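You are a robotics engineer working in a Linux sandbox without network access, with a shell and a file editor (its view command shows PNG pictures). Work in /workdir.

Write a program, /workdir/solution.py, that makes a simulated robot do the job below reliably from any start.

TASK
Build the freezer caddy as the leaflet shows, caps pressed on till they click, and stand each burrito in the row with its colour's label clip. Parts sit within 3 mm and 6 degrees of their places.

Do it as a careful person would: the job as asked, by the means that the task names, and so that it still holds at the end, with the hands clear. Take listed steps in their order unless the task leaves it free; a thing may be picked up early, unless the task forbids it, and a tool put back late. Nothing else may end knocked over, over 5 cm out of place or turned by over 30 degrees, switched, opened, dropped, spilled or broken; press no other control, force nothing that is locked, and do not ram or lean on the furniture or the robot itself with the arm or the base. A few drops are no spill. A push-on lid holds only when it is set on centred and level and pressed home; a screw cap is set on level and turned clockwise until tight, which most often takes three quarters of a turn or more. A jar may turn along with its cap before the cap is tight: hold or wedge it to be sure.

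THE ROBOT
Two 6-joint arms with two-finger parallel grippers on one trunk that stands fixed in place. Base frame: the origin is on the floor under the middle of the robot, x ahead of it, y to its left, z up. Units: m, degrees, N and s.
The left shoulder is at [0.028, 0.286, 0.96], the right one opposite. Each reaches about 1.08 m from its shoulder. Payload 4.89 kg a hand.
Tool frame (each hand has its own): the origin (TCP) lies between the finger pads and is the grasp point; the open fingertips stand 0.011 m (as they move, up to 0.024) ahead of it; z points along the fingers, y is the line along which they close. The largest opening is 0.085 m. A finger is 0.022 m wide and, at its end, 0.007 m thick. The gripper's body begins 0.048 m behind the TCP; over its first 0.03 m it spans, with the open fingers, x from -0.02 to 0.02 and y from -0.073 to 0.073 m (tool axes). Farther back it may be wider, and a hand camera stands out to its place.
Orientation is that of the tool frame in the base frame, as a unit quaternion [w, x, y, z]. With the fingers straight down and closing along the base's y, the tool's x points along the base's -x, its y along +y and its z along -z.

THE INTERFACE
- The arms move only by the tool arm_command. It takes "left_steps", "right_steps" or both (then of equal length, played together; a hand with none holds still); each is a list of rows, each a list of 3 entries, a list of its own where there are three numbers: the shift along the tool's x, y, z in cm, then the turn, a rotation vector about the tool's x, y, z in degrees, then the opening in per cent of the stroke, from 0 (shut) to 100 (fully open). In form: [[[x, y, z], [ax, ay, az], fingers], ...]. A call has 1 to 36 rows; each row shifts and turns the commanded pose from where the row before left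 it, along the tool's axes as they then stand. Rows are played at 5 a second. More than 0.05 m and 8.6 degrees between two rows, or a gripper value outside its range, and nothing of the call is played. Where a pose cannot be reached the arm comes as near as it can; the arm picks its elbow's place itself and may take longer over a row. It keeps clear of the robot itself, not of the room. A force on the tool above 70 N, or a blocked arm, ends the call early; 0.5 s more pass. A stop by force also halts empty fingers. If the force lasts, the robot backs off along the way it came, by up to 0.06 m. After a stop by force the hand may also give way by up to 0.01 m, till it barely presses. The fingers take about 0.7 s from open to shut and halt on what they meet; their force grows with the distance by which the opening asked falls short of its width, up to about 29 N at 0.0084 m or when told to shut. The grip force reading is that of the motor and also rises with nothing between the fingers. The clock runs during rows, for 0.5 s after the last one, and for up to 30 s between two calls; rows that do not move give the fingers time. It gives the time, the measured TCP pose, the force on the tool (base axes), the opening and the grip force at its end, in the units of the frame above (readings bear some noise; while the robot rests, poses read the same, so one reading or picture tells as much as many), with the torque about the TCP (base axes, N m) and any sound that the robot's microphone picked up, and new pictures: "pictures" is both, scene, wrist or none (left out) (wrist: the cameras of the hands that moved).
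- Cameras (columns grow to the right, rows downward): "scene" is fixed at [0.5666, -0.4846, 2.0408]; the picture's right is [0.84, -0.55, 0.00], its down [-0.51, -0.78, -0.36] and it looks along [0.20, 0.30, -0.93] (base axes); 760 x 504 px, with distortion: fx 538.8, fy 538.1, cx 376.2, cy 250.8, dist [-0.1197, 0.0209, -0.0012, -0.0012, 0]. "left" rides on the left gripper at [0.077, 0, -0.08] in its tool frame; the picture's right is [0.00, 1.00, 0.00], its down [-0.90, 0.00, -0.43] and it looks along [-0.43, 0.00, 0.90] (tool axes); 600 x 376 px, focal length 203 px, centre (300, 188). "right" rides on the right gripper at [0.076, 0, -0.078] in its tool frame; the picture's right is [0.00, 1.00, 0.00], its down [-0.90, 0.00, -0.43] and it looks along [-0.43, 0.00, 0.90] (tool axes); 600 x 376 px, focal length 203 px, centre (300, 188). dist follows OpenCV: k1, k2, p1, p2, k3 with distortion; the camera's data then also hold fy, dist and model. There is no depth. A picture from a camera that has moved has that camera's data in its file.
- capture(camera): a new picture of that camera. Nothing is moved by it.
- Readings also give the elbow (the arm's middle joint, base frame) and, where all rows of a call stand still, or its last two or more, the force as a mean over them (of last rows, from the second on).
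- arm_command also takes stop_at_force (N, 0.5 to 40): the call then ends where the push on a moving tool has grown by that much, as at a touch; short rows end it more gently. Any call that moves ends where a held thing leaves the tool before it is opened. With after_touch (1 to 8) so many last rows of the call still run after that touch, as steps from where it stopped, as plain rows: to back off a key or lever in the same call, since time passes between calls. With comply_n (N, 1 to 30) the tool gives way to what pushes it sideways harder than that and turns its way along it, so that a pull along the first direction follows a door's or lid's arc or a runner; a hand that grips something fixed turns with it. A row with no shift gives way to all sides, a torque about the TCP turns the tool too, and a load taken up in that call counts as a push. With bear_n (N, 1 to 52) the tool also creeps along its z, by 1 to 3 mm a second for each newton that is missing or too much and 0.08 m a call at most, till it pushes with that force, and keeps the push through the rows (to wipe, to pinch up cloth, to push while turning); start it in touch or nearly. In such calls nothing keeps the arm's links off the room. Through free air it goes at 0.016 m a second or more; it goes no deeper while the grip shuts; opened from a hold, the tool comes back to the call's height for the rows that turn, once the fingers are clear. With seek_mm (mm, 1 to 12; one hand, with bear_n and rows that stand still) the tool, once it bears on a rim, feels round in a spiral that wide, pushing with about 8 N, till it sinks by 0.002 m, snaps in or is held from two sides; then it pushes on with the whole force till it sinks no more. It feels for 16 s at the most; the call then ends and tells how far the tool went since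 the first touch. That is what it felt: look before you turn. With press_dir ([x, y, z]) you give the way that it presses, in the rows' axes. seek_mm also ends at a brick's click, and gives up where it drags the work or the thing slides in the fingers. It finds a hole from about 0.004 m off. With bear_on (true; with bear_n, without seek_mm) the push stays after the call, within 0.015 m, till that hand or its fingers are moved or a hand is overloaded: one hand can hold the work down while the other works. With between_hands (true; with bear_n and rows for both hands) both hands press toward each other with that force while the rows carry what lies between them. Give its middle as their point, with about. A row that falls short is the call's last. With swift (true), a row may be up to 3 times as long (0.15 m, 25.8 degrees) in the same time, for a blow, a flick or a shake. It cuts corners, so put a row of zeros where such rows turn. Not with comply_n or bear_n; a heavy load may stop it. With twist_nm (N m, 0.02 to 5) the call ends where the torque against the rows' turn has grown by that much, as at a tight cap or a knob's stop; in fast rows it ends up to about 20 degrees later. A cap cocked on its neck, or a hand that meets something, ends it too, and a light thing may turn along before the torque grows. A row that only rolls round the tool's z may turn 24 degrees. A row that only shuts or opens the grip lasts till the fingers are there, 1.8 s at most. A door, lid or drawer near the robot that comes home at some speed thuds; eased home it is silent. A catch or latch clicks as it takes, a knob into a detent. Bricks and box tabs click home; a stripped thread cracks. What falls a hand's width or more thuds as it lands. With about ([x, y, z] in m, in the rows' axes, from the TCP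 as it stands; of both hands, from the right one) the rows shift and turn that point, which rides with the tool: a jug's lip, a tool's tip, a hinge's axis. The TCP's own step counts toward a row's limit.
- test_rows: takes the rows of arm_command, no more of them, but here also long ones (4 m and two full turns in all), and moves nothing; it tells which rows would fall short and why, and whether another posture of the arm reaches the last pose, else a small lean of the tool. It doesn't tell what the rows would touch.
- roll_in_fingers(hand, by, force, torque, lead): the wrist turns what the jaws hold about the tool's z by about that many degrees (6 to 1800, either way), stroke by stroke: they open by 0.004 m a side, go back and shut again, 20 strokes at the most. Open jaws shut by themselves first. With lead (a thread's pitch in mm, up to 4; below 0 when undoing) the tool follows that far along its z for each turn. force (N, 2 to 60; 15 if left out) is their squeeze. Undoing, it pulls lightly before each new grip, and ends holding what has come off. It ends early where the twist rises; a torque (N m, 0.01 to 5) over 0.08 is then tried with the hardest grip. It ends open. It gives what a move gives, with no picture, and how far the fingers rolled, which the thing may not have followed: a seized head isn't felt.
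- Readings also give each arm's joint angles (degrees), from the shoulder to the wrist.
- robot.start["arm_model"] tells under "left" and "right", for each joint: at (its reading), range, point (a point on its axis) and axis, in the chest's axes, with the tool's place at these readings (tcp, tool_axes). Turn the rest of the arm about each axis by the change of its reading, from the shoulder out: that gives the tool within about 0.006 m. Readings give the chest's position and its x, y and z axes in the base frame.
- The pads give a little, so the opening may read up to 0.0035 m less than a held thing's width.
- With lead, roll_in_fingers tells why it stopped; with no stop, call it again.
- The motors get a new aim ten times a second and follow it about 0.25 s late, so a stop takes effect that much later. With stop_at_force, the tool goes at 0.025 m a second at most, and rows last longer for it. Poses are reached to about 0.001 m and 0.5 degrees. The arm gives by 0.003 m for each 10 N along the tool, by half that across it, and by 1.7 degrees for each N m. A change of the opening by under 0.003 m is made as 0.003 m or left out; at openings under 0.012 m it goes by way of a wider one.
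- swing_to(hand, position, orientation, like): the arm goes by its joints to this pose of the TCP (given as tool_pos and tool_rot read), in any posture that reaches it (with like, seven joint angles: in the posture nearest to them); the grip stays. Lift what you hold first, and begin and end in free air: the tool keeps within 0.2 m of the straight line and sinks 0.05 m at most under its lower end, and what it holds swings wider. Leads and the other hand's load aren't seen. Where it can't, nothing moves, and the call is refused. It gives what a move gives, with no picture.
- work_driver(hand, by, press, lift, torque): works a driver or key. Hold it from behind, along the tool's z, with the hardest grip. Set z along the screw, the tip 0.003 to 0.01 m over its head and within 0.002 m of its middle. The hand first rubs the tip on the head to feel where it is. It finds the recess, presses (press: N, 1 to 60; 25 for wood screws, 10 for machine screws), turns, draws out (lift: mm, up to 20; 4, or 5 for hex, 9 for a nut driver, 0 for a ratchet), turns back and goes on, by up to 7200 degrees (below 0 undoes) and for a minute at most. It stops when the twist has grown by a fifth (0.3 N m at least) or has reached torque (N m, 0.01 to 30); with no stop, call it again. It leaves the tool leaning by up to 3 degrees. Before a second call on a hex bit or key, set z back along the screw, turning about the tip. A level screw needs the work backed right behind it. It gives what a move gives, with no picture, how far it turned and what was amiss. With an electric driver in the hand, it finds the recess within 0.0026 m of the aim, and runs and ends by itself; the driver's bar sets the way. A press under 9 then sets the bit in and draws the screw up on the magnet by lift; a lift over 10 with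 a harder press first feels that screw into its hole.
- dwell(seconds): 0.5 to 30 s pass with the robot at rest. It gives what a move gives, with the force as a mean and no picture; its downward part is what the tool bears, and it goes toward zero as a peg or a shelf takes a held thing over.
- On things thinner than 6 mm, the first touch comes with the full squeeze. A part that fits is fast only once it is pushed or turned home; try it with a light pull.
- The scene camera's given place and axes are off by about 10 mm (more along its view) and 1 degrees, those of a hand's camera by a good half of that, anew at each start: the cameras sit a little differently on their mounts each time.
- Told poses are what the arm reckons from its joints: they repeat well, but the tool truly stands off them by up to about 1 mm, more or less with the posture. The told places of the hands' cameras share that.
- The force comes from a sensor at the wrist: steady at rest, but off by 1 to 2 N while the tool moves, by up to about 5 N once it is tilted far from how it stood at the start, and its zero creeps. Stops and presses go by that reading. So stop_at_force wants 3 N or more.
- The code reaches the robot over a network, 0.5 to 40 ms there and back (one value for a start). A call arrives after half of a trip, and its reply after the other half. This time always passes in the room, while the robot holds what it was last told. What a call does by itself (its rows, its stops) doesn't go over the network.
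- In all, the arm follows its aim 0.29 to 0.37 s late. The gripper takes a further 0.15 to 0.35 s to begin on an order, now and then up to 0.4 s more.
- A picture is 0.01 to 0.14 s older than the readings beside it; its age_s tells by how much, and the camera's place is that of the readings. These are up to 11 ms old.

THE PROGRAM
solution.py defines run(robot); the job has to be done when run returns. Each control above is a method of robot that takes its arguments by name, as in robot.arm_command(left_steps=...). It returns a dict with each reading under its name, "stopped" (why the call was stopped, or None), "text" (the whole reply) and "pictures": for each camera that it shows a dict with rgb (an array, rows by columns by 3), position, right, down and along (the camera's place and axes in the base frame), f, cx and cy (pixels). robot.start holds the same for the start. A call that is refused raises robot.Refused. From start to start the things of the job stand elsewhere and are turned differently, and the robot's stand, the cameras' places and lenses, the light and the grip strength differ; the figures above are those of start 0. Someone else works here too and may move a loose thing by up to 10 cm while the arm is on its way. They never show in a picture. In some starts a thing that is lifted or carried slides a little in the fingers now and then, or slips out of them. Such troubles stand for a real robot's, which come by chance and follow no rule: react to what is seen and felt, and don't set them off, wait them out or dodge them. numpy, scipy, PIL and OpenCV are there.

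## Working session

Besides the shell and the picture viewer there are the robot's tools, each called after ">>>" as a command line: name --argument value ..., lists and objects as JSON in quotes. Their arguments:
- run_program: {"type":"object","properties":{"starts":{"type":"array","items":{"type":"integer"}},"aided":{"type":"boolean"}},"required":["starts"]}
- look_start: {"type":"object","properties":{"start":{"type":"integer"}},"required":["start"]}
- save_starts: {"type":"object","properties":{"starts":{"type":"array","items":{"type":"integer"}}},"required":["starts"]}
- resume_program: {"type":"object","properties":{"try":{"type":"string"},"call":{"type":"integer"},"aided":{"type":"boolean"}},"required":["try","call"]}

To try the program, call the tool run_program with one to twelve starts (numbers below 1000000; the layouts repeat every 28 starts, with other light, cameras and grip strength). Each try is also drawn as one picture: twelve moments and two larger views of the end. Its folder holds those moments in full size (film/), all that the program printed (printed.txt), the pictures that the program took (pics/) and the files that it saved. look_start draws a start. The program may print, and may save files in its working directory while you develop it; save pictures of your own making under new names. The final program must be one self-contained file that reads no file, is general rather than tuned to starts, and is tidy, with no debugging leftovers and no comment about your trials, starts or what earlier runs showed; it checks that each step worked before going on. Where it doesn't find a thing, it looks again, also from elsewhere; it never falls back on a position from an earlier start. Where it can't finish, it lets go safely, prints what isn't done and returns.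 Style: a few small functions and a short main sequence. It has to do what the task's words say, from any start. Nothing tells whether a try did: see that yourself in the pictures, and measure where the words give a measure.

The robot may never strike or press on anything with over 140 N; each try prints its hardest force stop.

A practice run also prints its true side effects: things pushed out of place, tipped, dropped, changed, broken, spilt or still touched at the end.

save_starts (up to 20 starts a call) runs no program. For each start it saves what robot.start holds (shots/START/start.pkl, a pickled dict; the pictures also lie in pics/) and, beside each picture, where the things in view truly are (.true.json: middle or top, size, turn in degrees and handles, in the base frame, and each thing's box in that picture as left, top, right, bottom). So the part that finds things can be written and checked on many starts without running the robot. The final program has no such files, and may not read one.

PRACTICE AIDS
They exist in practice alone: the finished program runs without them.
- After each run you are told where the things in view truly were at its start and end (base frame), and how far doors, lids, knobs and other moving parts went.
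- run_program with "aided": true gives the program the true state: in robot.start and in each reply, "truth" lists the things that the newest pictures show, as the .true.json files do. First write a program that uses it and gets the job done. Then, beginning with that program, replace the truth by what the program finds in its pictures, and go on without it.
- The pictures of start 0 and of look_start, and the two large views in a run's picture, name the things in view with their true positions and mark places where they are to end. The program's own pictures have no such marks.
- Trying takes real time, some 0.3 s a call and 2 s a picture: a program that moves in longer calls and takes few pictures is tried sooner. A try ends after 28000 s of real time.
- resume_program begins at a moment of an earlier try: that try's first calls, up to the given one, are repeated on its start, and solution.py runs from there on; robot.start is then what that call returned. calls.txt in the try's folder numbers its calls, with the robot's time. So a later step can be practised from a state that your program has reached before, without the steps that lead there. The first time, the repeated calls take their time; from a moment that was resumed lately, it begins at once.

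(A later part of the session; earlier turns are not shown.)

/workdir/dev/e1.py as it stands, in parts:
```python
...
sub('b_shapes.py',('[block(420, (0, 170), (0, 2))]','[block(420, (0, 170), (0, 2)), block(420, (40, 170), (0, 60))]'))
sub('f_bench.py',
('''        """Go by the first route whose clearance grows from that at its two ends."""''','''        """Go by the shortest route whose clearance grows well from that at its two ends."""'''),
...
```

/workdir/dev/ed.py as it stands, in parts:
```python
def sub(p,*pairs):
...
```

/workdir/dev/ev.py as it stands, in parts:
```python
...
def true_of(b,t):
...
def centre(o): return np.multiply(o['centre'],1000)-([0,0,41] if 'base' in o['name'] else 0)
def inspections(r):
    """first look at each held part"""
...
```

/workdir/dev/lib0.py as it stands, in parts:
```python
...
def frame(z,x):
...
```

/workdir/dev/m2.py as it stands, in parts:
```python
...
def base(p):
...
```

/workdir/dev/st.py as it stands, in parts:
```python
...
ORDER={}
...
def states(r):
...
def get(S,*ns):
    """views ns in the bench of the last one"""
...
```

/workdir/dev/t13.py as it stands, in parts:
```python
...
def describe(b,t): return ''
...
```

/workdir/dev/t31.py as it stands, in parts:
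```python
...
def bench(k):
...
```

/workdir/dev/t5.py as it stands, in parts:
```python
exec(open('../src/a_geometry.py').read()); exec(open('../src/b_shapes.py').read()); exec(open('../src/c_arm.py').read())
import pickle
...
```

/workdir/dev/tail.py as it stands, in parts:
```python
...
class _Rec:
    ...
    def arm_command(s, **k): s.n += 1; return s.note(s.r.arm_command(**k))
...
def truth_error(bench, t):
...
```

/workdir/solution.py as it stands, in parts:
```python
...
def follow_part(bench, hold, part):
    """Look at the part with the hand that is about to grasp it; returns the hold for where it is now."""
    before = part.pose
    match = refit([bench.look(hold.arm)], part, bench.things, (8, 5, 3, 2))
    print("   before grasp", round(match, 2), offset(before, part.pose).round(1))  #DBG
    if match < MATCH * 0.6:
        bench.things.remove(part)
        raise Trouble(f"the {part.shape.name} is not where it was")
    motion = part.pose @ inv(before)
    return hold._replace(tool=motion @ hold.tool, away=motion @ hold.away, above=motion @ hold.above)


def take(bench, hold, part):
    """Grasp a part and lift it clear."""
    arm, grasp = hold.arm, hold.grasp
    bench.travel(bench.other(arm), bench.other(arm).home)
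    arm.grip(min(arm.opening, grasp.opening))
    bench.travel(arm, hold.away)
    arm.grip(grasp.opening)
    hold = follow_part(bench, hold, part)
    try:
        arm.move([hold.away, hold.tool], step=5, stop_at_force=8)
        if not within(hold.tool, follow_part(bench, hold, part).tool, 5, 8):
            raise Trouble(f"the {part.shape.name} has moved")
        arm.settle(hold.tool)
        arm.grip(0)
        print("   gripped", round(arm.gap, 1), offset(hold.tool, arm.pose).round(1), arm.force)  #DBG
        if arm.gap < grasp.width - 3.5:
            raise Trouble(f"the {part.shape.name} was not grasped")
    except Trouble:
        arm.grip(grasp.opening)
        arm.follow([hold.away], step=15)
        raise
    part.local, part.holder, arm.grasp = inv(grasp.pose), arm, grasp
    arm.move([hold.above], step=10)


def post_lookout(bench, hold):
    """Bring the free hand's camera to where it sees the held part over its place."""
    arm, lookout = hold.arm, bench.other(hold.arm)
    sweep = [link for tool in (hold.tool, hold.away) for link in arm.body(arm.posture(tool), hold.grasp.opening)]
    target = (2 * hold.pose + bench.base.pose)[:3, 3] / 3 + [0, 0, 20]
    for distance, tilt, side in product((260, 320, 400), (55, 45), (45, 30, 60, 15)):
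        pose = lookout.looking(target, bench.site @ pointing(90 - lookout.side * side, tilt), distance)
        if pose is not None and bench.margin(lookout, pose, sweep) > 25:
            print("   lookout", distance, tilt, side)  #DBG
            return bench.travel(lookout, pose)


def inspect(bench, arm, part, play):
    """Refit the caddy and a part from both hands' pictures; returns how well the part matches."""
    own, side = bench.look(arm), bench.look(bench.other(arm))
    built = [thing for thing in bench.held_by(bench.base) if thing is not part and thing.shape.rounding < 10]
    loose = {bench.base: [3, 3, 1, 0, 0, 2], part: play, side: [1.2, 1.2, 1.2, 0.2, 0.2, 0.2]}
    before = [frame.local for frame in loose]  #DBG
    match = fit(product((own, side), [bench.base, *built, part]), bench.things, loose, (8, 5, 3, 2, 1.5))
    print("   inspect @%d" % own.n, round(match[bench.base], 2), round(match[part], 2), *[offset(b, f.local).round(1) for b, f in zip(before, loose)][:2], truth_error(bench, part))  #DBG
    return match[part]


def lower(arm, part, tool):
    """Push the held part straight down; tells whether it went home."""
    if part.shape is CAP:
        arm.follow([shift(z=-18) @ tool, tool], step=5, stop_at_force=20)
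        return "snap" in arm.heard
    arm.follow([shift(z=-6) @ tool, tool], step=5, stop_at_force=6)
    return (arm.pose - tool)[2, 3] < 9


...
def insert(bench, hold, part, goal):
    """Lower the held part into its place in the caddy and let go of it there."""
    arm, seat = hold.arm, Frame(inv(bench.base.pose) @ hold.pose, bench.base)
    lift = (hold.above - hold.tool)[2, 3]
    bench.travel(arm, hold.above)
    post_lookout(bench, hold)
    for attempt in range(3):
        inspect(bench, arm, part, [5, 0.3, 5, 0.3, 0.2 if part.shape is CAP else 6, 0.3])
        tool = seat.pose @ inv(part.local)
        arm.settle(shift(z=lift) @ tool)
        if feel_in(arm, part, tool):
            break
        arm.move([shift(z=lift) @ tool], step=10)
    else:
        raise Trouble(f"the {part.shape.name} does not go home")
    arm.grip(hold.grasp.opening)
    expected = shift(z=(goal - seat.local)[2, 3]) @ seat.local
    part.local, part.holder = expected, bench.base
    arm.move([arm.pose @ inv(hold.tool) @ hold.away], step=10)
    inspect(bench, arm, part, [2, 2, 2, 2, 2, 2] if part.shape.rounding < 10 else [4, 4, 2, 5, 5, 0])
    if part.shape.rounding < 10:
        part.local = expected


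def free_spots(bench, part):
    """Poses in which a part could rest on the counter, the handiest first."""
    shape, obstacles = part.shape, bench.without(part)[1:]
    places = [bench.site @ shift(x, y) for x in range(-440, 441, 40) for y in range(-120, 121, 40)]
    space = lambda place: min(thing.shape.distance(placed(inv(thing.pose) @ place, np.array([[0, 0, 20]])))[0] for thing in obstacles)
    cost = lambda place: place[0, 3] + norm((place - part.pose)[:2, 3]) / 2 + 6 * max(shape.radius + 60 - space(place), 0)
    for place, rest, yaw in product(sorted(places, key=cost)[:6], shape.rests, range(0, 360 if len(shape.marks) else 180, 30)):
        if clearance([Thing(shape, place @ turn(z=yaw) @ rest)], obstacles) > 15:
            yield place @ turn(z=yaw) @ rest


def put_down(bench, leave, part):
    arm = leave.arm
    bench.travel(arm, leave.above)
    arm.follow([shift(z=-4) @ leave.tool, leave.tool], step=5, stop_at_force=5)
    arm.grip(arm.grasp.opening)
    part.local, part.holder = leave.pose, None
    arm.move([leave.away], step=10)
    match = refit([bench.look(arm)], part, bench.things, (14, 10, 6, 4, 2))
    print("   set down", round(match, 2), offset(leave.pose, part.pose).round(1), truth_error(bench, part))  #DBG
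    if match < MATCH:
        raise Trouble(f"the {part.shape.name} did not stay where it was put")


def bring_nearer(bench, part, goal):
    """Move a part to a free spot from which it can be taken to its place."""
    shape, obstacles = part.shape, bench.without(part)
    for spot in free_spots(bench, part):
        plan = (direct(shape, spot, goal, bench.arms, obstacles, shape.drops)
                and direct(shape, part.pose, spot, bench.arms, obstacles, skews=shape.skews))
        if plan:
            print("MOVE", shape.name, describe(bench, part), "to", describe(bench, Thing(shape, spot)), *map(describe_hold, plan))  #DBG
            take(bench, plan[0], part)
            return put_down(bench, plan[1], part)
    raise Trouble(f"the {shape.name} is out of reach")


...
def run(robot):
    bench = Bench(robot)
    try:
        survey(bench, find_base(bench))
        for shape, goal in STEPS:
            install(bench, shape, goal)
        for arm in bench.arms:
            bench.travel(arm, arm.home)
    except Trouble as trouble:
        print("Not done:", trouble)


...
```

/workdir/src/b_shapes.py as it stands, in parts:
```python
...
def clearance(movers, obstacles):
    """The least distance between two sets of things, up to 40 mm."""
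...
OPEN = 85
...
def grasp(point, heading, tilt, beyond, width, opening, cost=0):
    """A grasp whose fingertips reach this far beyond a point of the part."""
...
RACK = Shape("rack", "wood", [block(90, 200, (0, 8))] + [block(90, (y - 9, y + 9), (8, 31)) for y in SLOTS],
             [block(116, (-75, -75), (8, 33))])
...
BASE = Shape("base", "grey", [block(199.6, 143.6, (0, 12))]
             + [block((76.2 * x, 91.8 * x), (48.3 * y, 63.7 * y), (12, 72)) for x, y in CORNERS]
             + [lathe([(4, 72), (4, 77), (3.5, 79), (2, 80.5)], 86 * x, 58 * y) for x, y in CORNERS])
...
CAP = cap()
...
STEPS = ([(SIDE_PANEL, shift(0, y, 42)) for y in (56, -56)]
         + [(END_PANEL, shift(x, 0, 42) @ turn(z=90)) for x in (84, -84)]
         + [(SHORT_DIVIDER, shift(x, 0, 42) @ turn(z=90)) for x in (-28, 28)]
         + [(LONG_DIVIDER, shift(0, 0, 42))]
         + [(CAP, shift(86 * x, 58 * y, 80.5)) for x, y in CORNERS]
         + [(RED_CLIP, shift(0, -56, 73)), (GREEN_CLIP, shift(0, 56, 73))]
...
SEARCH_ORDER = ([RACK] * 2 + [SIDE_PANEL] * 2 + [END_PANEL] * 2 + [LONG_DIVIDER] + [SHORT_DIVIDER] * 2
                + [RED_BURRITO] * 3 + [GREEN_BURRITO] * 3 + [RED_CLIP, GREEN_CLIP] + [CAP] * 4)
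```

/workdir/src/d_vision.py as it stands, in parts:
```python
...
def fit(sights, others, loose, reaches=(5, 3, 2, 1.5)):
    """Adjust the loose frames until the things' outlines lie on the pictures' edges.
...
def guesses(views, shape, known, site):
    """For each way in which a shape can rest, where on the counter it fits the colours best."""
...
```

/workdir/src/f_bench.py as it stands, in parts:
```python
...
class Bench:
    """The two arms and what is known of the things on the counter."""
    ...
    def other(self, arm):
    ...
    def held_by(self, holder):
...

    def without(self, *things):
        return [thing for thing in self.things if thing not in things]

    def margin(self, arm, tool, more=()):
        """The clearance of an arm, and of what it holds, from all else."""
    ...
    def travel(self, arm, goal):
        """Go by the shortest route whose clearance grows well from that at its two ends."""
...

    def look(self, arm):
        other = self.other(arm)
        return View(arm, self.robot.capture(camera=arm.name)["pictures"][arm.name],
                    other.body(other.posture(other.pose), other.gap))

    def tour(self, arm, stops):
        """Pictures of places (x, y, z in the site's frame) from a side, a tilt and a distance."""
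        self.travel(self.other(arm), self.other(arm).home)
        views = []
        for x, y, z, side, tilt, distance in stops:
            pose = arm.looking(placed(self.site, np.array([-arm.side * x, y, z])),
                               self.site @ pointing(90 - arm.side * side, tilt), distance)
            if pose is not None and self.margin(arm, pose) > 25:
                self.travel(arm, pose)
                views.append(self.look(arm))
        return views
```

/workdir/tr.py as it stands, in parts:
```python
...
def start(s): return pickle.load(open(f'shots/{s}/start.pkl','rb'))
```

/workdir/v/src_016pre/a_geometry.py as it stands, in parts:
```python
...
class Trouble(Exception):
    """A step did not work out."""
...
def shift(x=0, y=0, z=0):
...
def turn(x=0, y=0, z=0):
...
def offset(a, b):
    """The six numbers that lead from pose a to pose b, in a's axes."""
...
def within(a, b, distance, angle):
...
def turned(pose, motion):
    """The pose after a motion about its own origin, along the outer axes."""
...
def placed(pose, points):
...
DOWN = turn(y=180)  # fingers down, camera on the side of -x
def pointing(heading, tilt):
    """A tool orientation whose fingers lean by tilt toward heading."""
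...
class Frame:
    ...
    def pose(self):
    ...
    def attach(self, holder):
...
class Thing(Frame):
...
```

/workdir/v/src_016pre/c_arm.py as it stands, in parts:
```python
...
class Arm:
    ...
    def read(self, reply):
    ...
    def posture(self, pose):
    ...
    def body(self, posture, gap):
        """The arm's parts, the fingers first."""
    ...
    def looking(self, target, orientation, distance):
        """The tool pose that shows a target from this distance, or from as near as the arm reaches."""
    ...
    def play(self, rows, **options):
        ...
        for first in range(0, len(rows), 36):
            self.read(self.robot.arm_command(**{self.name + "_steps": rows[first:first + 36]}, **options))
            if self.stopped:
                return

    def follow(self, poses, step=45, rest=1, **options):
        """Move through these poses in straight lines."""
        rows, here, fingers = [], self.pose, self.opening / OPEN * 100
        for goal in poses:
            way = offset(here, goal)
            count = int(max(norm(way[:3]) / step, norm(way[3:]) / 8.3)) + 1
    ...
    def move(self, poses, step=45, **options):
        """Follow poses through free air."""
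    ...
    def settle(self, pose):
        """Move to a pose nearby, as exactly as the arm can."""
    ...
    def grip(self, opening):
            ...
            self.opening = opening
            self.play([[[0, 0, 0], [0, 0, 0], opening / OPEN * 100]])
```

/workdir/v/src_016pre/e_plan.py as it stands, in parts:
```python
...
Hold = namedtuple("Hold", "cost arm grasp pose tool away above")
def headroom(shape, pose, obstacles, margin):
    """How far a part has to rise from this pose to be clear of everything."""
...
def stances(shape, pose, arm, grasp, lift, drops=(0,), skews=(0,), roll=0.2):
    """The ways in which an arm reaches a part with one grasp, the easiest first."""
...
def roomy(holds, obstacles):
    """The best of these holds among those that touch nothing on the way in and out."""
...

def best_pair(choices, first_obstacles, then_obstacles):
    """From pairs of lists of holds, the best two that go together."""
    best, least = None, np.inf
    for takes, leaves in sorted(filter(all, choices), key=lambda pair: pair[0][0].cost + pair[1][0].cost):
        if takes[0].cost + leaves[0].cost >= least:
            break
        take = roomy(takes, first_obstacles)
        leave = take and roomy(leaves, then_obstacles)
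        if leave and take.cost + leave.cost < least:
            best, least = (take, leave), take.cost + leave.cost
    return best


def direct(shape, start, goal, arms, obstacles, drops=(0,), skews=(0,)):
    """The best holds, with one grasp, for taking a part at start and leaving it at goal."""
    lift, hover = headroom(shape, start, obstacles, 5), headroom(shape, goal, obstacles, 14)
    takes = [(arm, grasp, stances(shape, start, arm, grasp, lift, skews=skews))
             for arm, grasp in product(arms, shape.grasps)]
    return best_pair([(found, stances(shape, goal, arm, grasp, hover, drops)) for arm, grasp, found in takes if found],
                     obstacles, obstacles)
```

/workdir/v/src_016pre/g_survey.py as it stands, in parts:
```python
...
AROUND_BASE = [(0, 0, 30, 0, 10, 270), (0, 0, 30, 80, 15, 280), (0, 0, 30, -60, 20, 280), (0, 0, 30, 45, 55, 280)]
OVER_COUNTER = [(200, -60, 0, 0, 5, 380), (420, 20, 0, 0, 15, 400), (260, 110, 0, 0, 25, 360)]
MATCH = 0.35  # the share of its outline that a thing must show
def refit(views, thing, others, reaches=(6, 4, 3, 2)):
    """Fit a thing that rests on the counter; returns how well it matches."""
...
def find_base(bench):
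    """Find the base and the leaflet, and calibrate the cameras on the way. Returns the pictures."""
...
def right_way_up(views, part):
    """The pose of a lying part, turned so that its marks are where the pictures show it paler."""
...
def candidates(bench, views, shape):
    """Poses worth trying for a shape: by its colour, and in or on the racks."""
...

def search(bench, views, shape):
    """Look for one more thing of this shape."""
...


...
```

```bash
cd /workdir && cat > dev/t50.py <<'E'
from ev import *
def fit_caddy(bench, views, part, play):
    built = [thing for thing in bench.held_by(bench.base) if thing is not part and thing.shape.rounding < 10]
    loose = {bench.base: [1.5, 1.5, 0.7, 0, 0, 0.7], part: play, views[1]: [1.2, 1.2, 1.2, 0.2, 0.2, 0.2]}
    return fit(product(views, [bench.base, *built, part]), bench.things, loose)
def reconsider(bench, views, thing, match, starts, play):
    sights = list(product(views, [thing] + [part for part in bench.held_by(thing) if part.shape.rounding < 10]))
    results = [(match + 0.12, thing.local)]
    for thing.local in starts:
        results.append((fit(sights, bench.things, {thing: play}, (12, 8, 5, 3, 2, 1.5))[thing], thing.local))
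    thing.local = max(results, key=lambda result: result[0])[1]
    return max(r[0] for r in results[1:])-match
def insp(bench, arm, views, part):
    tight = [2, 0.3, 1, 0.2, 0.4, 0.2]
    match = fit_caddy(bench, views, part, tight); m0=match[bench.base],match[part]
    g0=reconsider(bench, views, bench.base, match[bench.base], [bench.base.local], [6, 6, 0, 0, 0, 3])
    swing = 6 if part.shape.skews[1:] else 0.5
    starts = [inv(arm.pose) @ shift(z=-slide) @ arm.pose @ turn(y=angle) @ part.local for slide, angle in ((0,0),(8,0),(4,swing),(4,-swing))]
    g1=reconsider(bench, views, part, match[part], starts, [5, 0.3, 5, 0.3, swing, 0.3])
    if max(g0,g1)>.12: match = fit_caddy(bench, views, part, tight)
    return np.r_[m0,g0,g1,match[bench.base],match[part]]
R=['015_start%d'%k for k in (8,17,15,23,22,4)]
D=[(r[4:],a,b,v1,v2,t,(t.local,b.base.local,v2.local)) for r in R for a,b,v1,v2,t in inspections(r) if true_of(b,t) and true_of(b,b.base) and 'burr' not in t.shape.name]
def rel(b,t):
    e=(centre(true_of(b,t))-t.pose[:3,3])-(centre(true_of(b,b.base))-b.base.pose[:3,3])
    return e@t.pose[:3,:3]
def go(pert,bp=(0,0,0)):
    E={}; t0=time.time()
    for r,a,b,v1,v2,t,L in D:
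        t.local,b.base.local,v2.local=L; g=t.holder.grasp.pose@shift(z=12); tb=true_of(b,b.base)
        W=shift(z=pert[0])@turned(t.pose@g,turn(*t.holder.pose[:3,1]*pert[1]*(t.shape.colour in('blue','white'))))@inv(g); t.local=inv(t.holder.pose)@W
        b.base.local=b.base.local@shift(*bp[:2])@turn(z=bp[2])
        m=insp(b,t.holder,(v1,v2),t)
        e=rel(b,t) if true_of(b,b.base) else np.full(3,30.)
        E.setdefault(t.shape.colour if t.shape.colour in('blue','white') else 'clip',[]).append(np.r_[e,offset(L[0],t.local)[4],m])
    for k,e in E.items():
        e=np.array(e); P=lambda x:np.percentile(x,[0,50,100]).round(2)
        print(pert,bp,k,len(e),'rms',np.sqrt((e[:,:4]**2).mean(0)).round(1),'max',abs(e[:,:4]).max(0).round(1),'gb',P(e[:,6]),'gp',P(e[:,7]),'mb',P(e[:,8]),'mp',P(e[:,9]),flush=True)
    print('t',(time.time()-t0)/len(D))
if __name__=='__main__':
    go((0,0)); go((6,0)); go((10,-7)); go((0,0),(9,4,2)); go((0,0),(40,30,10))
E
cd dev && OMP_NUM_THREADS=1 python t50.py
```

```text
(0, 0) (0, 0, 0) blue 21 rms [0.7 0.4 0.5 0.1] max [1.6 0.8 1.1 0.1] gb [-0.01  0.    0.02] gp [-0.01  0.    0.1 ] mb [0.63 0.75 0.85] mp [0.77 0.92 0.99]
(0, 0) (0, 0, 0) white 11 rms [0.7 0.5 0.6 0.1] max [1.3 1.1 1.4 0.2] gb [-0.02  0.    0.02] gp [-0.06  0.01  0.1 ] mb [0.64 0.68 0.73] mp [0.8  0.86 0.93]
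(0, 0) (0, 0, 0) clip 4 rms [1.3 0.7 1.2 0. ] max [1.9 1.2 1.7 0. ] gb [-0.01 -0.    0.01] gp [-0.07  0.06  0.13] mb [0.74 0.76 0.78] mp [0.85 0.95 0.96]
t 0.9852162599563599
(6, 0) (0, 0, 0) blue 21 rms [0.7 0.4 1.1 0.2] max [1.8 0.8 3.6 0.5] gb [-0.02  0.    0.03] gp [0.08 0.28 0.34] mb [0.63 0.73 0.84] mp [0.7  0.92 1.  ]
(6, 0) (0, 0, 0) white 11 rms [0.9 0.6 1.2 0.5] max [2.  1.2 2.8 1.1] gb [-0.02  0.    0.01] gp [-0.02  0.13  0.38] mb [0.64 0.7  0.73] mp [0.76 0.84 0.96]
(6, 0) (0, 0, 0) clip 4 rms [1.3 0.7 1.8 0. ] max [1.9 1.2 3.  0. ] gb [-0.    0.    0.01] gp [0.21 0.42 0.58] mb [0.75 0.77 0.78] mp [0.85 0.91 1.  ]
t 1.1402093172073364
(10, -7) (0, 0, 0) blue 21 rms [0.8 0.4 0.6 0.3] max [1.8 0.9 1.6 1. ] gb [-0.02 -0.    0.03] gp [0.26 0.45 0.56] mb [0.65 0.73 0.84] mp [0.8  0.92 1.  ]
(10, -7) (0, 0, 0) white 11 rms [1.4 0.5 2.9 2.2] max [3.7 1.2 9.5 7. ] gb [-0.02  0.    0.02] gp [0.07 0.35 0.47] mb [0.64 0.7  0.74] mp [0.56 0.87 0.94]
(10, -7) (0, 0, 0) clip 4 rms [1.2 0.7 1.7 0.3] max [1.9 1.1 2.9 0.5] gb [-0.01  0.    0.01] gp [0.41 0.5  0.54] mb [0.75 0.77 0.78] mp [0.88 0.91 1.  ]
t 1.2199459738201566
(0, 0) (9, 4, 2) blue 21 rms [0.7 0.5 0.6 0.1] max [1.5 1.  1.7 0.3] gb [0.16 0.34 0.47] gp [-0.08  0.    0.06] mb [0.64 0.73 0.85] mp [0.79 0.92 1.  ]
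(0, 0) (9, 4, 2) white 11 rms [0.8 0.5 0.7 0.2] max [1.2 1.2 1.7 0.3] gb [0.12 0.3  0.46] gp [-0.07  0.02  0.09] mb [0.63 0.69 0.75] mp [0.82 0.86 0.92]
(0, 0) (9, 4, 2) clip 4 rms [1.9 0.9 1.  0. ] max [3.2 1.5 1.3 0. ] gb [0.02 0.08 0.17] gp [-0.02  0.01  0.2 ] mb [0.55 0.77 0.78] mp [0.84 0.93 1.  ]
t 1.146473182572259
(0, 0) (40, 30, 10) blue 21 rms [30.  30.  30.   0.1] max [30.  30.  30.   0.2] gb [-0.03  0.04  0.11] gp [-0.03  0.    0.02] mb [0.01 0.06 0.09] mp [0.76 0.94 0.99]
(0, 0) (40, 30, 10) white 11 rms [30.  30.  30.   0.1] max [30.  30.  30.   0.2] gb [-0.01  0.03  0.12] gp [-0.06  0.    0.07] mb [0.02 0.05 0.12] mp [0.76 0.86 0.94]
(0, 0) (40, 30, 10) clip 4 rms [30. 30. 30.  0.] max [30. 30. 30.  0.] gb [-0.    0.02  0.05] gp [0.   0.01 0.15] mb [0.04 0.07 0.1 ] mp [0.87 0.95 1.  ]
t 0.951919264263577
```

```bash
cd /workdir && cat > dev/t51.py <<'E'
from ev import *
def fit_caddy(bench, views, part, play):
    built = [thing for thing in bench.held_by(bench.base) if thing is not part and thing.shape.rounding < 10]
    loose = {bench.base: [1.5, 1.5, 0.7, 0, 0, 0.7], part: play, views[1]: [1.2, 1.2, 1.2, 0.2, 0.2, 0.2]}
    return fit(product(views, [bench.base, *built, part]), bench.things, loose)
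def afters(r):
    S=states(r); ns=list(S[1]); last=0
    for a,c in zip(ns,ns[1:]):
        v,b=S[1][c]
        if c==a+1 and not [t for t in b.things if isinstance(t.holder,Arm)] and S[1][a][0].arm.name!=v.arm.name and b.base and len(b.held_by(b.base))>last:
            last=len(b.held_by(b.base)); b,v1,v2=get(S,a,c)
            yield a,b,v1,v2,[t for t in b.things if t.holder is b.base and norm((t.local-STEPS[last-1][1])[:3,3])<1][0]
E={}
for k in (8,17,15,23,22,4):
    for a,b,v1,v2,t in afters('015_start%d'%k):
        L=t.local,b.base.local,v2.local; row=[]
        for d in ((0,0,0),(0,0,-6),(0,0,-12),(0,0,60)):
            t.local,b.base.local,v2.local=L; t.local=shift(*d)@t.local
            m=fit_caddy(b,(v1,v2),t,[1,1,.7,1,1,1] if t.shape.rounding<10 else [3,3,1,3,3,0])
            row+= [m[t],(t.local-shift(*d)@L[0])[2,3]]
        E.setdefault(t.shape.name.split()[-1],[]).append(row)
        if row[0]<.5: print(k,a,t.shape.name,np.round(row,2))
for k,e in E.items(): print(k,len(e),'\n',np.percentile(e,[0,50,100],axis=0).round(2))
E
cd dev && OMP_NUM_THREADS=1 python t51.py
```

```text
17 331 green clip [ 0.    0.    0.    0.    0.    0.    0.03 -0.12]
17 448 green burrito [ 0.28 -0.06  0.37  1.06  0.28  0.38  0.05 -0.  ]
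panel 20 
 [[ 0.73 -0.36  0.33 -0.08  0.33 -0.    0.16 -0.11]
 [ 0.98 -0.08  0.51  0.01  0.51  0.01  0.27 -0.03]
 [ 1.    0.37  0.76  0.04  0.66  0.05  0.36  0.22]]
divider 10 
 [[ 0.72 -0.24  0.45  0.04  0.36 -0.05  0.21 -0.44]
 [ 0.84  0.08  0.58  0.36  0.45  0.03  0.32 -0.25]
 [ 0.94  0.45  0.75  0.68  0.59  0.13  0.38  0.02]]
cap 8 
 [[ 0.63 -0.05  0.37  0.62  0.2  -0.04  0.   -0.21]
 [ 0.86  0.13  0.52  0.82  0.27  0.26  0.    0.  ]
 [ 0.93  0.35  0.77  0.98  0.69  0.99  0.09  0.14]]
clip 4 
 [[ 0.   -0.66  0.    0.    0.    0.    0.   -0.12]
 [ 0.83 -0.29  0.46  0.33  0.28  0.03  0.01  0.  ]
 [ 1.    0.    0.51  0.84  0.3   0.04  0.11  0.11]]
burrito 11 
 [[ 0.28 -0.79  0.31  0.88  0.25 -0.96  0.05 -1.78]
 [ 0.75 -0.06  0.46  1.41  0.33  0.16  0.19 -0.83]
 [ 0.97  0.67  0.77  4.15  0.52  0.91  0.32 -0.  ]]
```

```bash
cd /workdir && cat > src/h_handle.py <<'E'


# ---------------------------------------------------------------- handling

DITHER = [(0, 0), (2, 0), (-2, 0), (0, 1.5), (0, -1.5), (3.5, 1), (-3.5, -1), (2, -2.5), (-2, 2.5), (0, 3.5), (0, -3.5)]


def follow_part(bench, hold, part):
    """Look at the part with the hand that is about to grasp it; returns the hold for where it is now."""
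    before = part.pose
    match = refit([bench.look(hold.arm)], part, bench.things, (8, 5, 3, 2))
    print("   before grasp", round(match, 2), offset(before, part.pose).round(1))  #DBG
    if match < MATCH:
        raise Trouble(f"the {part.shape.name} is not where it was")
    motion = part.pose @ inv(before)
    return hold._replace(tool=motion @ hold.tool, away=motion @ hold.away, above=motion @ hold.above)


def close_in(bench, hold, part):
    """Bring the fingers round a part and shut them; returns the hold as it was made."""
    arm, grasp = hold.arm, hold.grasp
    arm.grip(min(arm.opening, grasp.opening))
    bench.travel(arm, hold.away)
    arm.grip(grasp.opening)
    hold = follow_part(bench, hold, part)
    try:
        arm.move([hold.away, hold.tool], step=4, stop_at_force=6)
        if not within(hold.tool, follow_part(bench, hold, part).tool, 6, 8):
            raise Trouble(f"the {part.shape.name} has moved")
        arm.settle(hold.tool)
        arm.grip(0)
        print("   gripped", round(arm.gap, 1), offset(hold.tool, arm.pose).round(1), arm.force)  #DBG
        if not -3.5 < arm.gap - grasp.width < 4:
            raise Trouble(f"the {part.shape.name} was not grasped")
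    except Trouble:
        arm.grip(grasp.opening)
        arm.follow([hold.away], step=15)
        raise
    part.local, part.holder, arm.grasp = inv(grasp.pose), arm, grasp
    return hold


def take(bench, hold, part):
    """Grasp a part and lift it clear, unless it is in hand already."""
    if not part.holder:
        bench.stand_by(bench.other(hold.arm))
        hold.arm.move([close_in(bench, hold, part).above], step=10)


def post_lookout(bench, hold):
    """Bring the free hand's camera to where it sees the held part over its place."""
    arm, lookout = hold.arm, bench.other(hold.arm)
    sweep = [link for tool in (hold.tool, hold.away) for link in arm.body(arm.posture(tool), hold.grasp.opening)]
    target = (2 * hold.pose + bench.base.pose)[:3, 3] / 3 + [0, 0, 20]
    for distance, tilt, side in product((260, 320, 400), (55, 45), (45, 30, 60, 15)):
        pose = lookout.looking(target, bench.site @ pointing(90 - lookout.side * side, tilt), distance)
        if pose is not None and bench.margin(lookout, pose, sweep) > 25:
            print("   lookout", distance, tilt, side)  #DBG
            return bench.travel(lookout, pose)


def inspect(bench, arm, part, tight, starts, loose):
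    """Refit the caddy and a part to both hands' pictures; returns how well the part matches.

    Small errors are allowed for first, then a caddy that was pushed, then a part that is far off."""
    views, base = (bench.look(arm), bench.look(bench.other(arm))), bench.base
    sights = list(product(views, {base, part, *bench.built()}))
    frames = {base: [1.5, 1.5, 0.7, 0, 0, 0.7], part: tight, views[1]: [1.2, 1.2, 1.2, 0.2, 0.2, 0.2]}
    before = [frame.local for frame in frames]  #DBG
    match = fit(sights, bench.things, frames)
    pushed = reconsider(bench, views, base, match[base], [base.local], [6, 6, 0, 0, 0, 3])
    if reconsider(bench, views, part, match[part], starts, loose) or pushed:
        print("   (reconsidered)", pushed, round(match[base], 2), round(match[part], 2))  #DBG
        match = fit(sights, bench.things, frames)
    print("   inspect @%d" % views[0].n, round(match[bench.base], 2), round(match[part], 2), *[offset(b, f.local).round(1) for b, f in zip(before, frames)][:2], truth_error(bench, part))  #DBG
    if match[base] < MATCH * 0.7:
        raise Trouble("the caddy is not where it was")
    return match[part]


def find_in_hand(bench, arm, part):
    """See how the held part sits in the fingers, where it may have slid or swung."""
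    swing = 6 if part.shape.radius > 40 else 0.4
    starts = [inv(arm.pose) @ shift(z=-slide) @ arm.pose @ turn(y=angle) @ part.local
              for slide, angle in ((0, 0), (8, 0), (4, swing), (4, -swing))]
    inspect(bench, arm, part, [2, 0.3, 1, 0.2, 0.4, 0.2], starts, [5, 0.3, 5, 0.3, swing, 0.3])


def lower(arm, part, tool, goal):
    """Push the held part straight down; tells whether it went home."""
    if part.shape is CAP:
        arm.follow([shift(z=-18) @ tool, tool], step=3, stop_at_force=20)
        return "snap" in arm.heard
    arm.follow([shift(z=-4) @ tool, tool], step=2, stop_at_force=4.5)
    return not arm.stopped or (part.pose - goal)[2, 3] < (8 if part.shape.radius > 40 else 4.5)


def let_go(bench, hold, part, pose):
    """Open the fingers and draw them back."""
    arm = hold.arm
    arm.grip(hold.grasp.opening)
    part.local, part.holder = pose, None
    arm.move([arm.pose @ inv(hold.tool) @ hold.away], step=10)


def check_seat(bench, arm, part):
    """See that a part has stayed in its place after the fingers left it."""
    seat, play = part.local, 3 if part.shape.rounding > 10 else 1
    match = inspect(bench, arm, part, [play, play, 0.7, play, play, 1],
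                    [shift(z=lift) @ seat for lift in (0, 8, 16)], [play, play, 4, play, play, 1])
    if part.shape is not CAP and (match < MATCH * 0.6 or (part.local - seat)[2, 3] > 3 + 2 * play):
        part.attach(None)
        raise Trouble(f"the {part.shape.name} did not stay in its place")
    part.local = part.local if play > 1 else seat


def insert(bench, hold, part, goal):
    """Lower the held part into the caddy, trying a little to each side while it meets a rim."""
    arm, base = hold.arm, bench.base
    release, hover = inv(base.pose) @ hold.pose, shift(z=(hold.above - hold.tool)[2, 3])
    bench.travel(arm, hold.above)
    post_lookout(bench, hold)
    for x, y in DITHER:
        find_in_hand(bench, arm, part)
        tool = base.pose @ release @ shift(x, y) @ inv(part.local)
        arm.settle(hover @ tool)
        home = lower(arm, part, tool, base.pose @ goal)
        print("   lowered" if home else "   JAMMED", (x, y), bool(arm.stopped), arm.heard, offset(tool, arm.pose).round(1), arm.force, round(arm.gap, 1))  #DBG
        if home:
            break
        arm.move([hover @ tool], step=10)
    else:
        raise Trouble(f"the {part.shape.name} does not go home")
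    arm.grip(hold.grasp.opening)
    part.local, part.holder = shift(z=(goal - release)[2, 3]) @ release, base
    arm.move([arm.pose @ inv(hold.tool) @ hold.away], step=10)
    check_seat(bench, arm, part)


def free_spots(bench, part):
    """Poses in which a part could rest on the counter, the handiest first."""
    shape, obstacles = part.shape, bench.without(part)[1:]
    places = [bench.site @ shift(x, y) for x in range(-440, 441, 40) for y in range(-120, 121, 40)]
    space = lambda place: min(thing.shape.distance(placed(inv(thing.pose) @ place, np.array([[0, 0, 20]])))[0] for thing in obstacles)
    cost = lambda place: place[0, 3] + norm((place - part.pose)[:2, 3]) / 2 + 6 * max(shape.radius + 60 - space(place), 0)
    for place, rest, yaw in product(sorted(places, key=cost)[:6], shape.rests, range(0, 360 if len(shape.marks) else 180, 30)):
        if clearance([Thing(shape, place @ turn(z=yaw) @ rest)], obstacles) > 15 and rest[2, 3] < 35:
            yield place @ turn(z=yaw) @ rest


def put_down(bench, hold, part):
    arm = hold.arm
    bench.travel(arm, hold.above)
    arm.follow([shift(z=-4) @ hold.tool, hold.tool], step=2, stop_at_force=4.5)
    let_go(bench, hold, part, hold.pose)
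    match = refit([bench.look(arm)], part, bench.things, (14, 10, 6, 4, 2))
    print("   set down", round(match, 2), offset(hold.pose, part.pose).round(1), truth_error(bench, part))  #DBG
    if match < MATCH:
        raise Trouble(f"the {part.shape.name} did not stay where it was put")


def bring_nearer(bench, part, goal):
    """Move a part to a free spot from which it can be taken to its place."""
    shape, obstacles = part.shape, bench.without(part)
    takes = pickups(part, bench.arms, obstacles, shape.skews)
    for spot in free_spots(bench, part):
        plan = (direct(shape, pickups(Thing(shape, spot), bench.arms, obstacles), goal, obstacles, shape.drops)
                and direct(shape, takes, spot, obstacles))
        if plan:
            print("MOVE", shape.name, describe(bench, part), "to", describe(bench, Thing(shape, spot)), *map(describe_hold, plan))  #DBG
            take(bench, plan[0], part)
            return put_down(bench, plan[1], part)
    raise Trouble(f"the {shape.name} is out of reach")


def advance(bench, shape, goal):
    """Put a part of this shape into its place, or else where that can be done next."""
    parts = [part for arm in bench.arms for part in bench.held_by(arm)] or bench.loose(shape)
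    if not parts:
        raise Trouble(f"no {shape.name} is in sight")
    for skews in ((0,), shape.skews[:5] if shape.rounding < 10 else (0,)):
        plans = {part: direct(shape, pickups(part, bench.arms, bench.without(part), skews), bench.base.pose @ goal,
                              bench.without(part), shape.drops) for part in parts}
        part = min(filter(plans.get, parts), key=lambda part: sum(hold.cost for hold in plans[part]), default=None)
        if part:
            print(shape.name, describe(bench, part), *map(describe_hold, plans[part]))  #DBG
            take(bench, plans[part][0], part)
            return insert(bench, plans[part][1], part, goal)
    bring_nearer(bench, parts[0], bench.base.pose @ goal)


def recover(bench, shape, goal, side):
    """After trouble: feel what the hands still hold, lift them clear and look over everything again."""
    for arm in bench.arms:
        for part in bench.held_by(arm):
            if not arm.still_holds():
                bench.things.remove(part)
        if bench.margin(arm, arm.pose) < 8:
            arm.follow([shift(z=60) @ arm.pose], step=5, stop_at_force=8)
    views = look_round(bench, AROUND_BASE + OVER_COUNTER, side)
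    relocate(bench, views)
    update(bench, views, [] if bench.filled(goal) else [(shape, goal)])


def install(bench, shape, goal):
    """Work at one step until its part is in place."""
    trouble = None
    for side in (0, 0, 0, 35, -30, 15, 50, -15, 0):
        try:
            if trouble:
                recover(bench, shape, goal, side)
            if not bench.filled(goal):
                advance(bench, shape, goal)
            trouble = None
        except Trouble as error:
            print("TROUBLE", error, "@%d" % _R.n)  #DBG
            trouble = error
        if bench.filled(goal) and not trouble:
            return
    raise trouble or Trouble(f"the {shape.name} is out of reach")


def run(robot):
    bench = Bench(robot)
    try:
        update(bench, find_base(bench) + look_round(bench, OVER_COUNTER))
        for shape, goal in STEPS:
            install(bench, shape, goal)
        for arm in bench.arms:
            bench.stand_by(arm)
    except Trouble as trouble:
        print("Not done:", trouble)
E
cat > dev/e2.py <<'E'
from ed import sub
sub('c_arm.py',
('''            self.read(self.robot.arm_command(**{self.name + "_steps": rows[first:first + 36]}, **options))
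            if self.stopped:
                return
''','''            try:
                self.read(self.robot.arm_command(**{self.name + "_steps": rows[first:first + 36]}, **options))
            except self.robot.Refused as refusal:
                raise Trouble(f"a move was refused: {refusal}")
            if self.stopped and "left the tool" in self.stopped:
                raise Trouble(f"something slipped out of the {self.name} hand")
            if self.stopped:
                return
'''),
('''            self.play([[[0, 0, 0], [0, 0, 0], opening / OPEN * 100]])
''','''            self.play([[[0, 0, 0], [0, 0, 0], opening / OPEN * 100]])

    def still_holds(self):
        self.play([[[0, 0, 0], [0, 0, 0], 0]] * 5)
        return self.gap > self.grasp.width - 3
'''))
sub('e_plan.py',
('''def best_pair(choices, first_obstacles, then_obstacles):
    """From pairs of lists of holds, the best two that go together."""
    best, least = None, np.inf
    for takes, leaves in sorted(filter(all, choices), key=lambda pair: pair[0][0].cost + pair[1][0].cost):
        if takes[0].cost + leaves[0].cost >= least:
            break
        take = roomy(takes, first_obstacles)
        leave = take and roomy(leaves, then_obstacles)
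        if leave and take.cost + leave.cost < least:
            best, least = (take, leave), take.cost + leave.cost
    return best


def direct(shape, start, goal, arms, obstacles, drops=(0,), skews=(0,)):
    """The best holds, with one grasp, for taking a part at start and leaving it at goal."""
    lift, hover = headroom(shape, start, obstacles, 5), headroom(shape, goal, obstacles, 14)
    takes = [(arm, grasp, stances(shape, start, arm, grasp, lift, skews=skews))
             for arm, grasp in product(arms, shape.grasps)]
    return best_pair([(found, stances(shape, goal, arm, grasp, hover, drops)) for arm, grasp, found in takes if found],
                     obstacles, obstacles)
''','''def pickups(part, arms, obstacles, skews=(0,)):
    """For each arm and grasp, the holds in which it reaches a part. A part in hand has just the one."""
    arm = part.holder
    if arm:
        return {(arm, id(arm.grasp)): (arm.grasp, [Hold(0, arm, arm.grasp, part.pose, arm.pose, arm.pose, arm.pose)])}
    lift = headroom(part.shape, part.pose, obstacles, 5)
    return {(arm, id(grasp)): (grasp, stances(part.shape, part.pose, arm, grasp, lift, skews=skews))
            for arm, grasp in product(arms, part.shape.grasps)}


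def direct(shape, takes, goal, obstacles, drops=(0,)):
    """The best two holds with one grasp: one of the takes, and one for leaving the part at goal."""
    hover = headroom(shape, goal, obstacles, 15)
    choices = [(holds, stances(shape, goal, holds[0].arm, grasp, hover, drops)) for grasp, holds in takes.values() if holds]
    best, least = None, np.inf
    for takes, leaves in sorted(filter(all, choices), key=lambda pair: pair[0][0].cost + pair[1][0].cost):
        if takes[0].cost + leaves[0].cost >= least:
            break
        take = roomy(takes, obstacles)
        leave = take and roomy(leaves, obstacles)
        if leave and take.cost + leave.cost < least:
            best, least = (take, leave), take.cost + leave.cost
    return best
'''),
('''        return {(arm, id(arm.grasp)): (arm.grasp, [Hold(0, arm, arm.grasp, part.pose, arm.pose, arm.pose, arm.pose)])}
''','''        return [(arm.grasp, [Hold(0, arm, arm.grasp, part.pose, arm.pose, arm.pose, arm.pose)])]
'''),
('''    return {(arm, id(grasp)): (grasp, stances(part.shape, part.pose, arm, grasp, lift, skews=skews))
            for arm, grasp in product(arms, part.shape.grasps)}
''','''    return [(grasp, stances(part.shape, part.pose, arm, grasp, lift, skews=skews))
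            for arm, grasp in product(arms, part.shape.grasps)]
'''),('takes.values()','takes'))
sub('f_bench.py',
('''    def without(self''','''    def built(self):
        """The rigid parts that are in the caddy."""
        return [part for part in self.held_by(self.base) if part.shape.rounding < 10]

    def filled(self, goal):
        return any(norm((part.local - goal)[:3, 3]) < 20 for part in self.held_by(self.base))

    def without(self'''),
('''    def look(self''','''    def stand_by(self, arm):
        """Move an arm out of the way; with a load it stays over the counter."""
        waiting = arm.looking(placed(self.site, np.array([-arm.side * 420, -100, 0])), DOWN, 350)
        self.travel(arm, waiting if self.held_by(arm) else arm.home)

    def look(self'''),
('self.travel(self.other(arm), self.other(arm).home)','self.stand_by(self.other(arm))'))
s=open('/workdir/src/g_survey.py').read()
i=s.index('def search(')
s=s[:i]+'''def search(bench, views, shape, seats):
    """Look for one more thing of this shape, also in the given seats of the caddy."""
    things = [Thing(shape, pose) for pose in candidates(bench, views, shape)]
    matches = {thing: refit(views, thing, bench.things) for thing in things}
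    matches = {thing: match for thing, match in matches.items() if not overlaps(bench, thing)}
    for seat in seats:
        part = Thing(shape, seat, bench.base)
        matches[part] = fit(product(views, [part]), bench.things, {part: [1, 1, 0.5, 1, 1, 1]})[part] - 0.15
    best = max(matches, key=matches.get, default=None)
    if best and matches[best] > MATCH:
        if best.pose[2, 2] < 0.5 and len(shape.marks):
            best.local = right_way_up(views, best)
        bench.things.append(best)
    print("  found" if best in bench.things else "  NOT found", shape.name, np.sort(list(matches.values()))[::-1][:3], best and describe(bench, best))  #DBG


def overlaps(bench, thing):
    return clearance([thing], [other for other in bench.things if other.shape is not RACK]) < -6


def update(bench, views, open_steps=()):
    """Check what is known against the pictures and search them for what is missing."""
    for thing in bench.held_by(None):
        if thing.shape in SEARCH_ORDER and refit(views, thing, bench.things) < MATCH:
            print("  lost", thing.shape.name, describe(bench, thing))  #DBG
            bench.things.remove(thing)
    for shape in dict.fromkeys(SEARCH_ORDER):
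        for _ in range(SEARCH_ORDER.count(shape) - sum(thing.shape is shape for thing in bench.things)):
            search(bench, views, shape, [goal for kind, goal in open_steps if kind is shape and not bench.filled(goal)])


def reconsider(bench, views, thing, match, starts, play):
    """Fit a thing afresh from each start. It is moved, and that is told, only if it then matches clearly better."""
    sights = list(product(views, [thing] + bench.built() * (thing is bench.base)))
    results = [(match + 0.08, thing.local)]
    for thing.local in starts:
        results.append((fit(sights, bench.things, {thing: play}, (12, 8, 5, 3, 2, 1.5))[thing], thing.local))
    best, thing.local = max(results, key=lambda result: result[0])
    return best > match + 0.08


def relocate(bench, views):
    """Find the caddy again, in case it has been moved."""
    base = bench.base
    match = fit(product(views, [base, *bench.built()]), bench.things, {base: [1.5, 1.5, 0.7, 0, 0, 0.7]})[base]
    guess = next(guesses(views, BASE, bench.without(base, *bench.held_by(base)), bench.site))
    moved = reconsider(bench, views, base, match, [base.local, guess], [6, 6, 0, 0, 0, 3])
    print("  caddy", round(match, 2), offset(base.local, guess).round(1), offset(bench.site, base.pose).round(1))  #DBG


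def look_round(bench, stops, side=0):
    """Pictures from both hands, taken from a little to the side if asked."""
    stops = [(x, y, z, heading + side, tilt, distance) for x, y, z, heading, tilt, distance in stops]
    return [view for arm in bench.arms for view in bench.tour(arm, stops)]
'''
open('/workdir/src/g_survey.py','w').write(s.replace('    moved = reconsider','    reconsider'))
E
cd dev && python e2.py && cd .. && python build.py && cat dev/t13.py dev/t30.py
```

```text
1210 lines
from off import *
def describe(b,t): return ''
def err(t,TT):
    c=[o for o in TT if o.shape.name.split()[-1]==t.shape.name.split()[-1] and (o.shape is t.shape or 'clip' in o.shape.name)]
    if t.shape is RACK: c=[Thing(RACK,o.pose@shift(0,-75*np.sign(o.pose[0,1]),-38)) for o in (max([t for t in TT if t.shape is SIDE_PANEL],key=lambda t:t.pose[0,3]),[t for t in TT if t.shape is LONG_DIVIDER][0])]
    if not c: return ''
    o=min(c,key=lambda o:norm(o.pose[:3,3]-t.pose[:3,3])); d=o.pose[:3,:3].T@(t.pose[:3,3]-o.pose[:3,3]); y=(np.degrees(np.arctan2(t.pose[1,0],t.pose[0,0])-np.arctan2(o.pose[1,0],o.pose[0,0]))+90)%180-90
    lie=' top%+.0f'%np.degrees(np.arctan2(t.pose[1,2],t.pose[0,2])) if 'clip' in t.shape.name and t.pose[2,2]<.5 else ''
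    return ('(%.0f %.0f %.0f|%.0f)'%(*d,y) if norm(d)>2.5 or abs(y)>2.5 else '')+lie
def world(k):
    arms,V=load(k); b=Bench(FakeRobot(k)); b.arms=list(arms.values())
    base=Thing(BASE,next(guesses([V[0],V[8]],BASE,[],b.site))); q=refit([V[0],V[8]],base,[],(12,8,5)); b.base,b.site=base,base.pose
    leaflet=Thing(LEAFLET,b.site@shift(0,171)@turn(x=-30)); b.things+=[base,leaflet,Thing(LEAFLET_FOOT,turn(x=30),leaflet)]
    qs=[calibrate(base,a,[v for v in V if v.arm is a][:5]) for a in b.arms[::-1]]
    vs=[v for i,v in enumerate(V) if i%8!=4]; update(b,vs); return b,vs,[q]+qs
if __name__=='__main__':
  import off; off.describe=describe; off.print=lambda *a,**k:None
  for k in [int(a) for a in sys.argv[1:]] or LOGS:
    t0=time.time(); b,vs,qs=world(k); TT=true_things(k)
    print(k,round(time.time()-t0),np.round(qs,2),len(b.things),' '.join('%s%.0f%s'%(t.shape.name[0]+t.shape.name.split()[-1][0],100*refit(vs,t,b.things,(2,)),err(t,TT)) for t in b.things[4:]),flush=True)
    pickle.dump([(t.shape.name,t.pose) for t in b.things],open('world%d.pkl'%k,'wb'))
import off
from t22 import *
class R: n=0;t=0;truth=[]
off._R=R; off.describe=lambda b,t:'(%.0f %.0f %s)'%(*(inv(b.site)@t.pose)[:2,3],'lying' if t.pose[2,2]<.5 else '')
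off.describe_hold=lambda h:'[%s c%.0f %s o%d]'%(h.arm.name[0].upper(),h.cost,desc(h),h.grasp.opening)
out=[]
def pr(*a):
    s=' '.join(map(str,a))
    if s.startswith(('MOVE','TROUBLE')) or sum(int(x.split()[0]) for x in s.split(' c')[1:] if x.split()[0].isdigit())>75: out.append(s)
off.print=pr
def take(b,h,p): pass
def put_down(b,l,p): p.local=l.pose
def insert(b,h,p,g): p.local,p.holder=g,b.base; return True
def recover(b,s): raise Trouble('stop')
off.take,off.put_down,off.insert,off.recover=take,put_down,insert,recover
SH={s.name:s for s in [BASE,RACK,TOP,*SEARCH_ORDER]}
for k in map(int,sys.argv[1:]):
    b=Bench(FakeRobot(k)); t0=time.time(); out.clear()
    if k in LOGS:
        W=pickle.load(open('world%d.pkl'%k,'rb')); b.things=[Thing(SH.get(n) or (LEAFLET,LEAFLET_FOOT)[i-2],P) for i,(n,P) in enumerate(W)]; b.base=b.things[1]
    else:
        b.base,T=scene(k); b.things=T[::-1]
    b.site=b.base.pose
    for s,g in STEPS:
        try: off.install(b,s,g)
        except Trouble: p=b.loose(s)[0]; insert(b,None,p,g)
    print(k,round(time.time()-t0),'\n    '.join(out),flush=True)
```

```bash
cd /workdir/dev && OMP_NUM_THREADS=1 python t13.py 2>&1 | cut -c1-220
```

```text
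19 24 [0.56 0.82 0.75] 25 rr69 rr73 sp80 sp78 ep77 ep73 ld74 sd83 sd83 rb73 rb69 rb71 gb83 gb80 gb79(1 -0 0|4) rc89 gc79 cc96 cc100 cc94 cc96
0 21 [0.41 0.83 0.72] 25 rr76 rr76 sp84 sp81 ep72 ep71 ld79 sd85 sd82 rb75 rb74 rb80 gb88 gb83 gb81(-1 0 -2|4) rc85 gc63 cc93 cc92 cc95 cc100
11 22 [0.33 0.8  0.83] 25 rr78 rr77 sp88 sp86 ep86 ep83 ld78 sd86 sd80 rb84 rb75 rb85 gb81 gb87 gb80 rc91 gc80(-1 1 0|-3) cc96 cc98 cc99 cc100
14 21 [0.5  0.81 0.69] 25 rr73 rr71 sp83 sp80 ep78 ep74 ld75 sd80 sd83 rb77 rb71 rb76 gb79 gb86 gb78(1 0 -0|4) rc72 gc67 cc97 cc97 cc100 cc98
15 21 [0.49 0.81 0.75] 25 rr63 rr74 sp84 sp81 ep76 ep77 ld73 sd81 sd79 rb73 rb74 rb82 gb79 gb74(-1 -0 0|3) gb74 rc76 top+16 gc60 cc92 cc94 cc93 cc91
18 19 [0.36 0.83 0.67] 25 rr80 rr76 sp87 sp82 ep72 ep69 ld78 sd84 sd79 rb72 rb80 rb84 gb77 gb68 gb76(1 0 -0|4) rc89 gc92 top-63 cc96 cc94 cc95 cc96
22 20 [0.52 0.8  0.71] 25 rr70 rr73 sp87 sp84 ep79 ep79 ld85 sd88 sd84 rb79 rb85 rb83 gb90 gb88 gb91(0 0 -1|3) rc84 top-151 gc82 cc100 cc100 cc100 cc98
23 20 [0.54 0.82 0.78] 25 rr63 rr69 sp86 sp82 ep82 ep74 ld85 sd86 sd86 rb80 rb87 rb77 gb82 gb80 gb84(0 0 -0|3) rc75 top+1 gc69(-2 0 0|-6) cc92 cc87 cc80 cc82
26 20 [0.58 0.81 0.72] 25 rr73 rr69 sp75 sp75 ep66 ep64 ld77 sd86 sd85 rb76 rb71 rb76 gb88 gb90 gb87(1 -0 1|3) rc87 gc87 cc93 cc95 cc92 cc100
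3 19 [0.35 0.8  0.72] 25 rr74 rr57 sp84 sp82 ep78 ep69 ld74 sd74 sd71 rb83 rb74 rb72 gb72 gb74 gb75 rc78 gc72(-1 1 0|-3) cc98 cc93 cc91 cc60
9 19 [0.38 0.83 0.81] 25 rr72 rr76 sp88 sp86 ep82 ep79 ld79 sd84 sd81 rb82 rb77 rb78 gb69 gb74 gb79(0 0 -2|3) rc81 gc75 cc96 cc96 cc99 cc100
```

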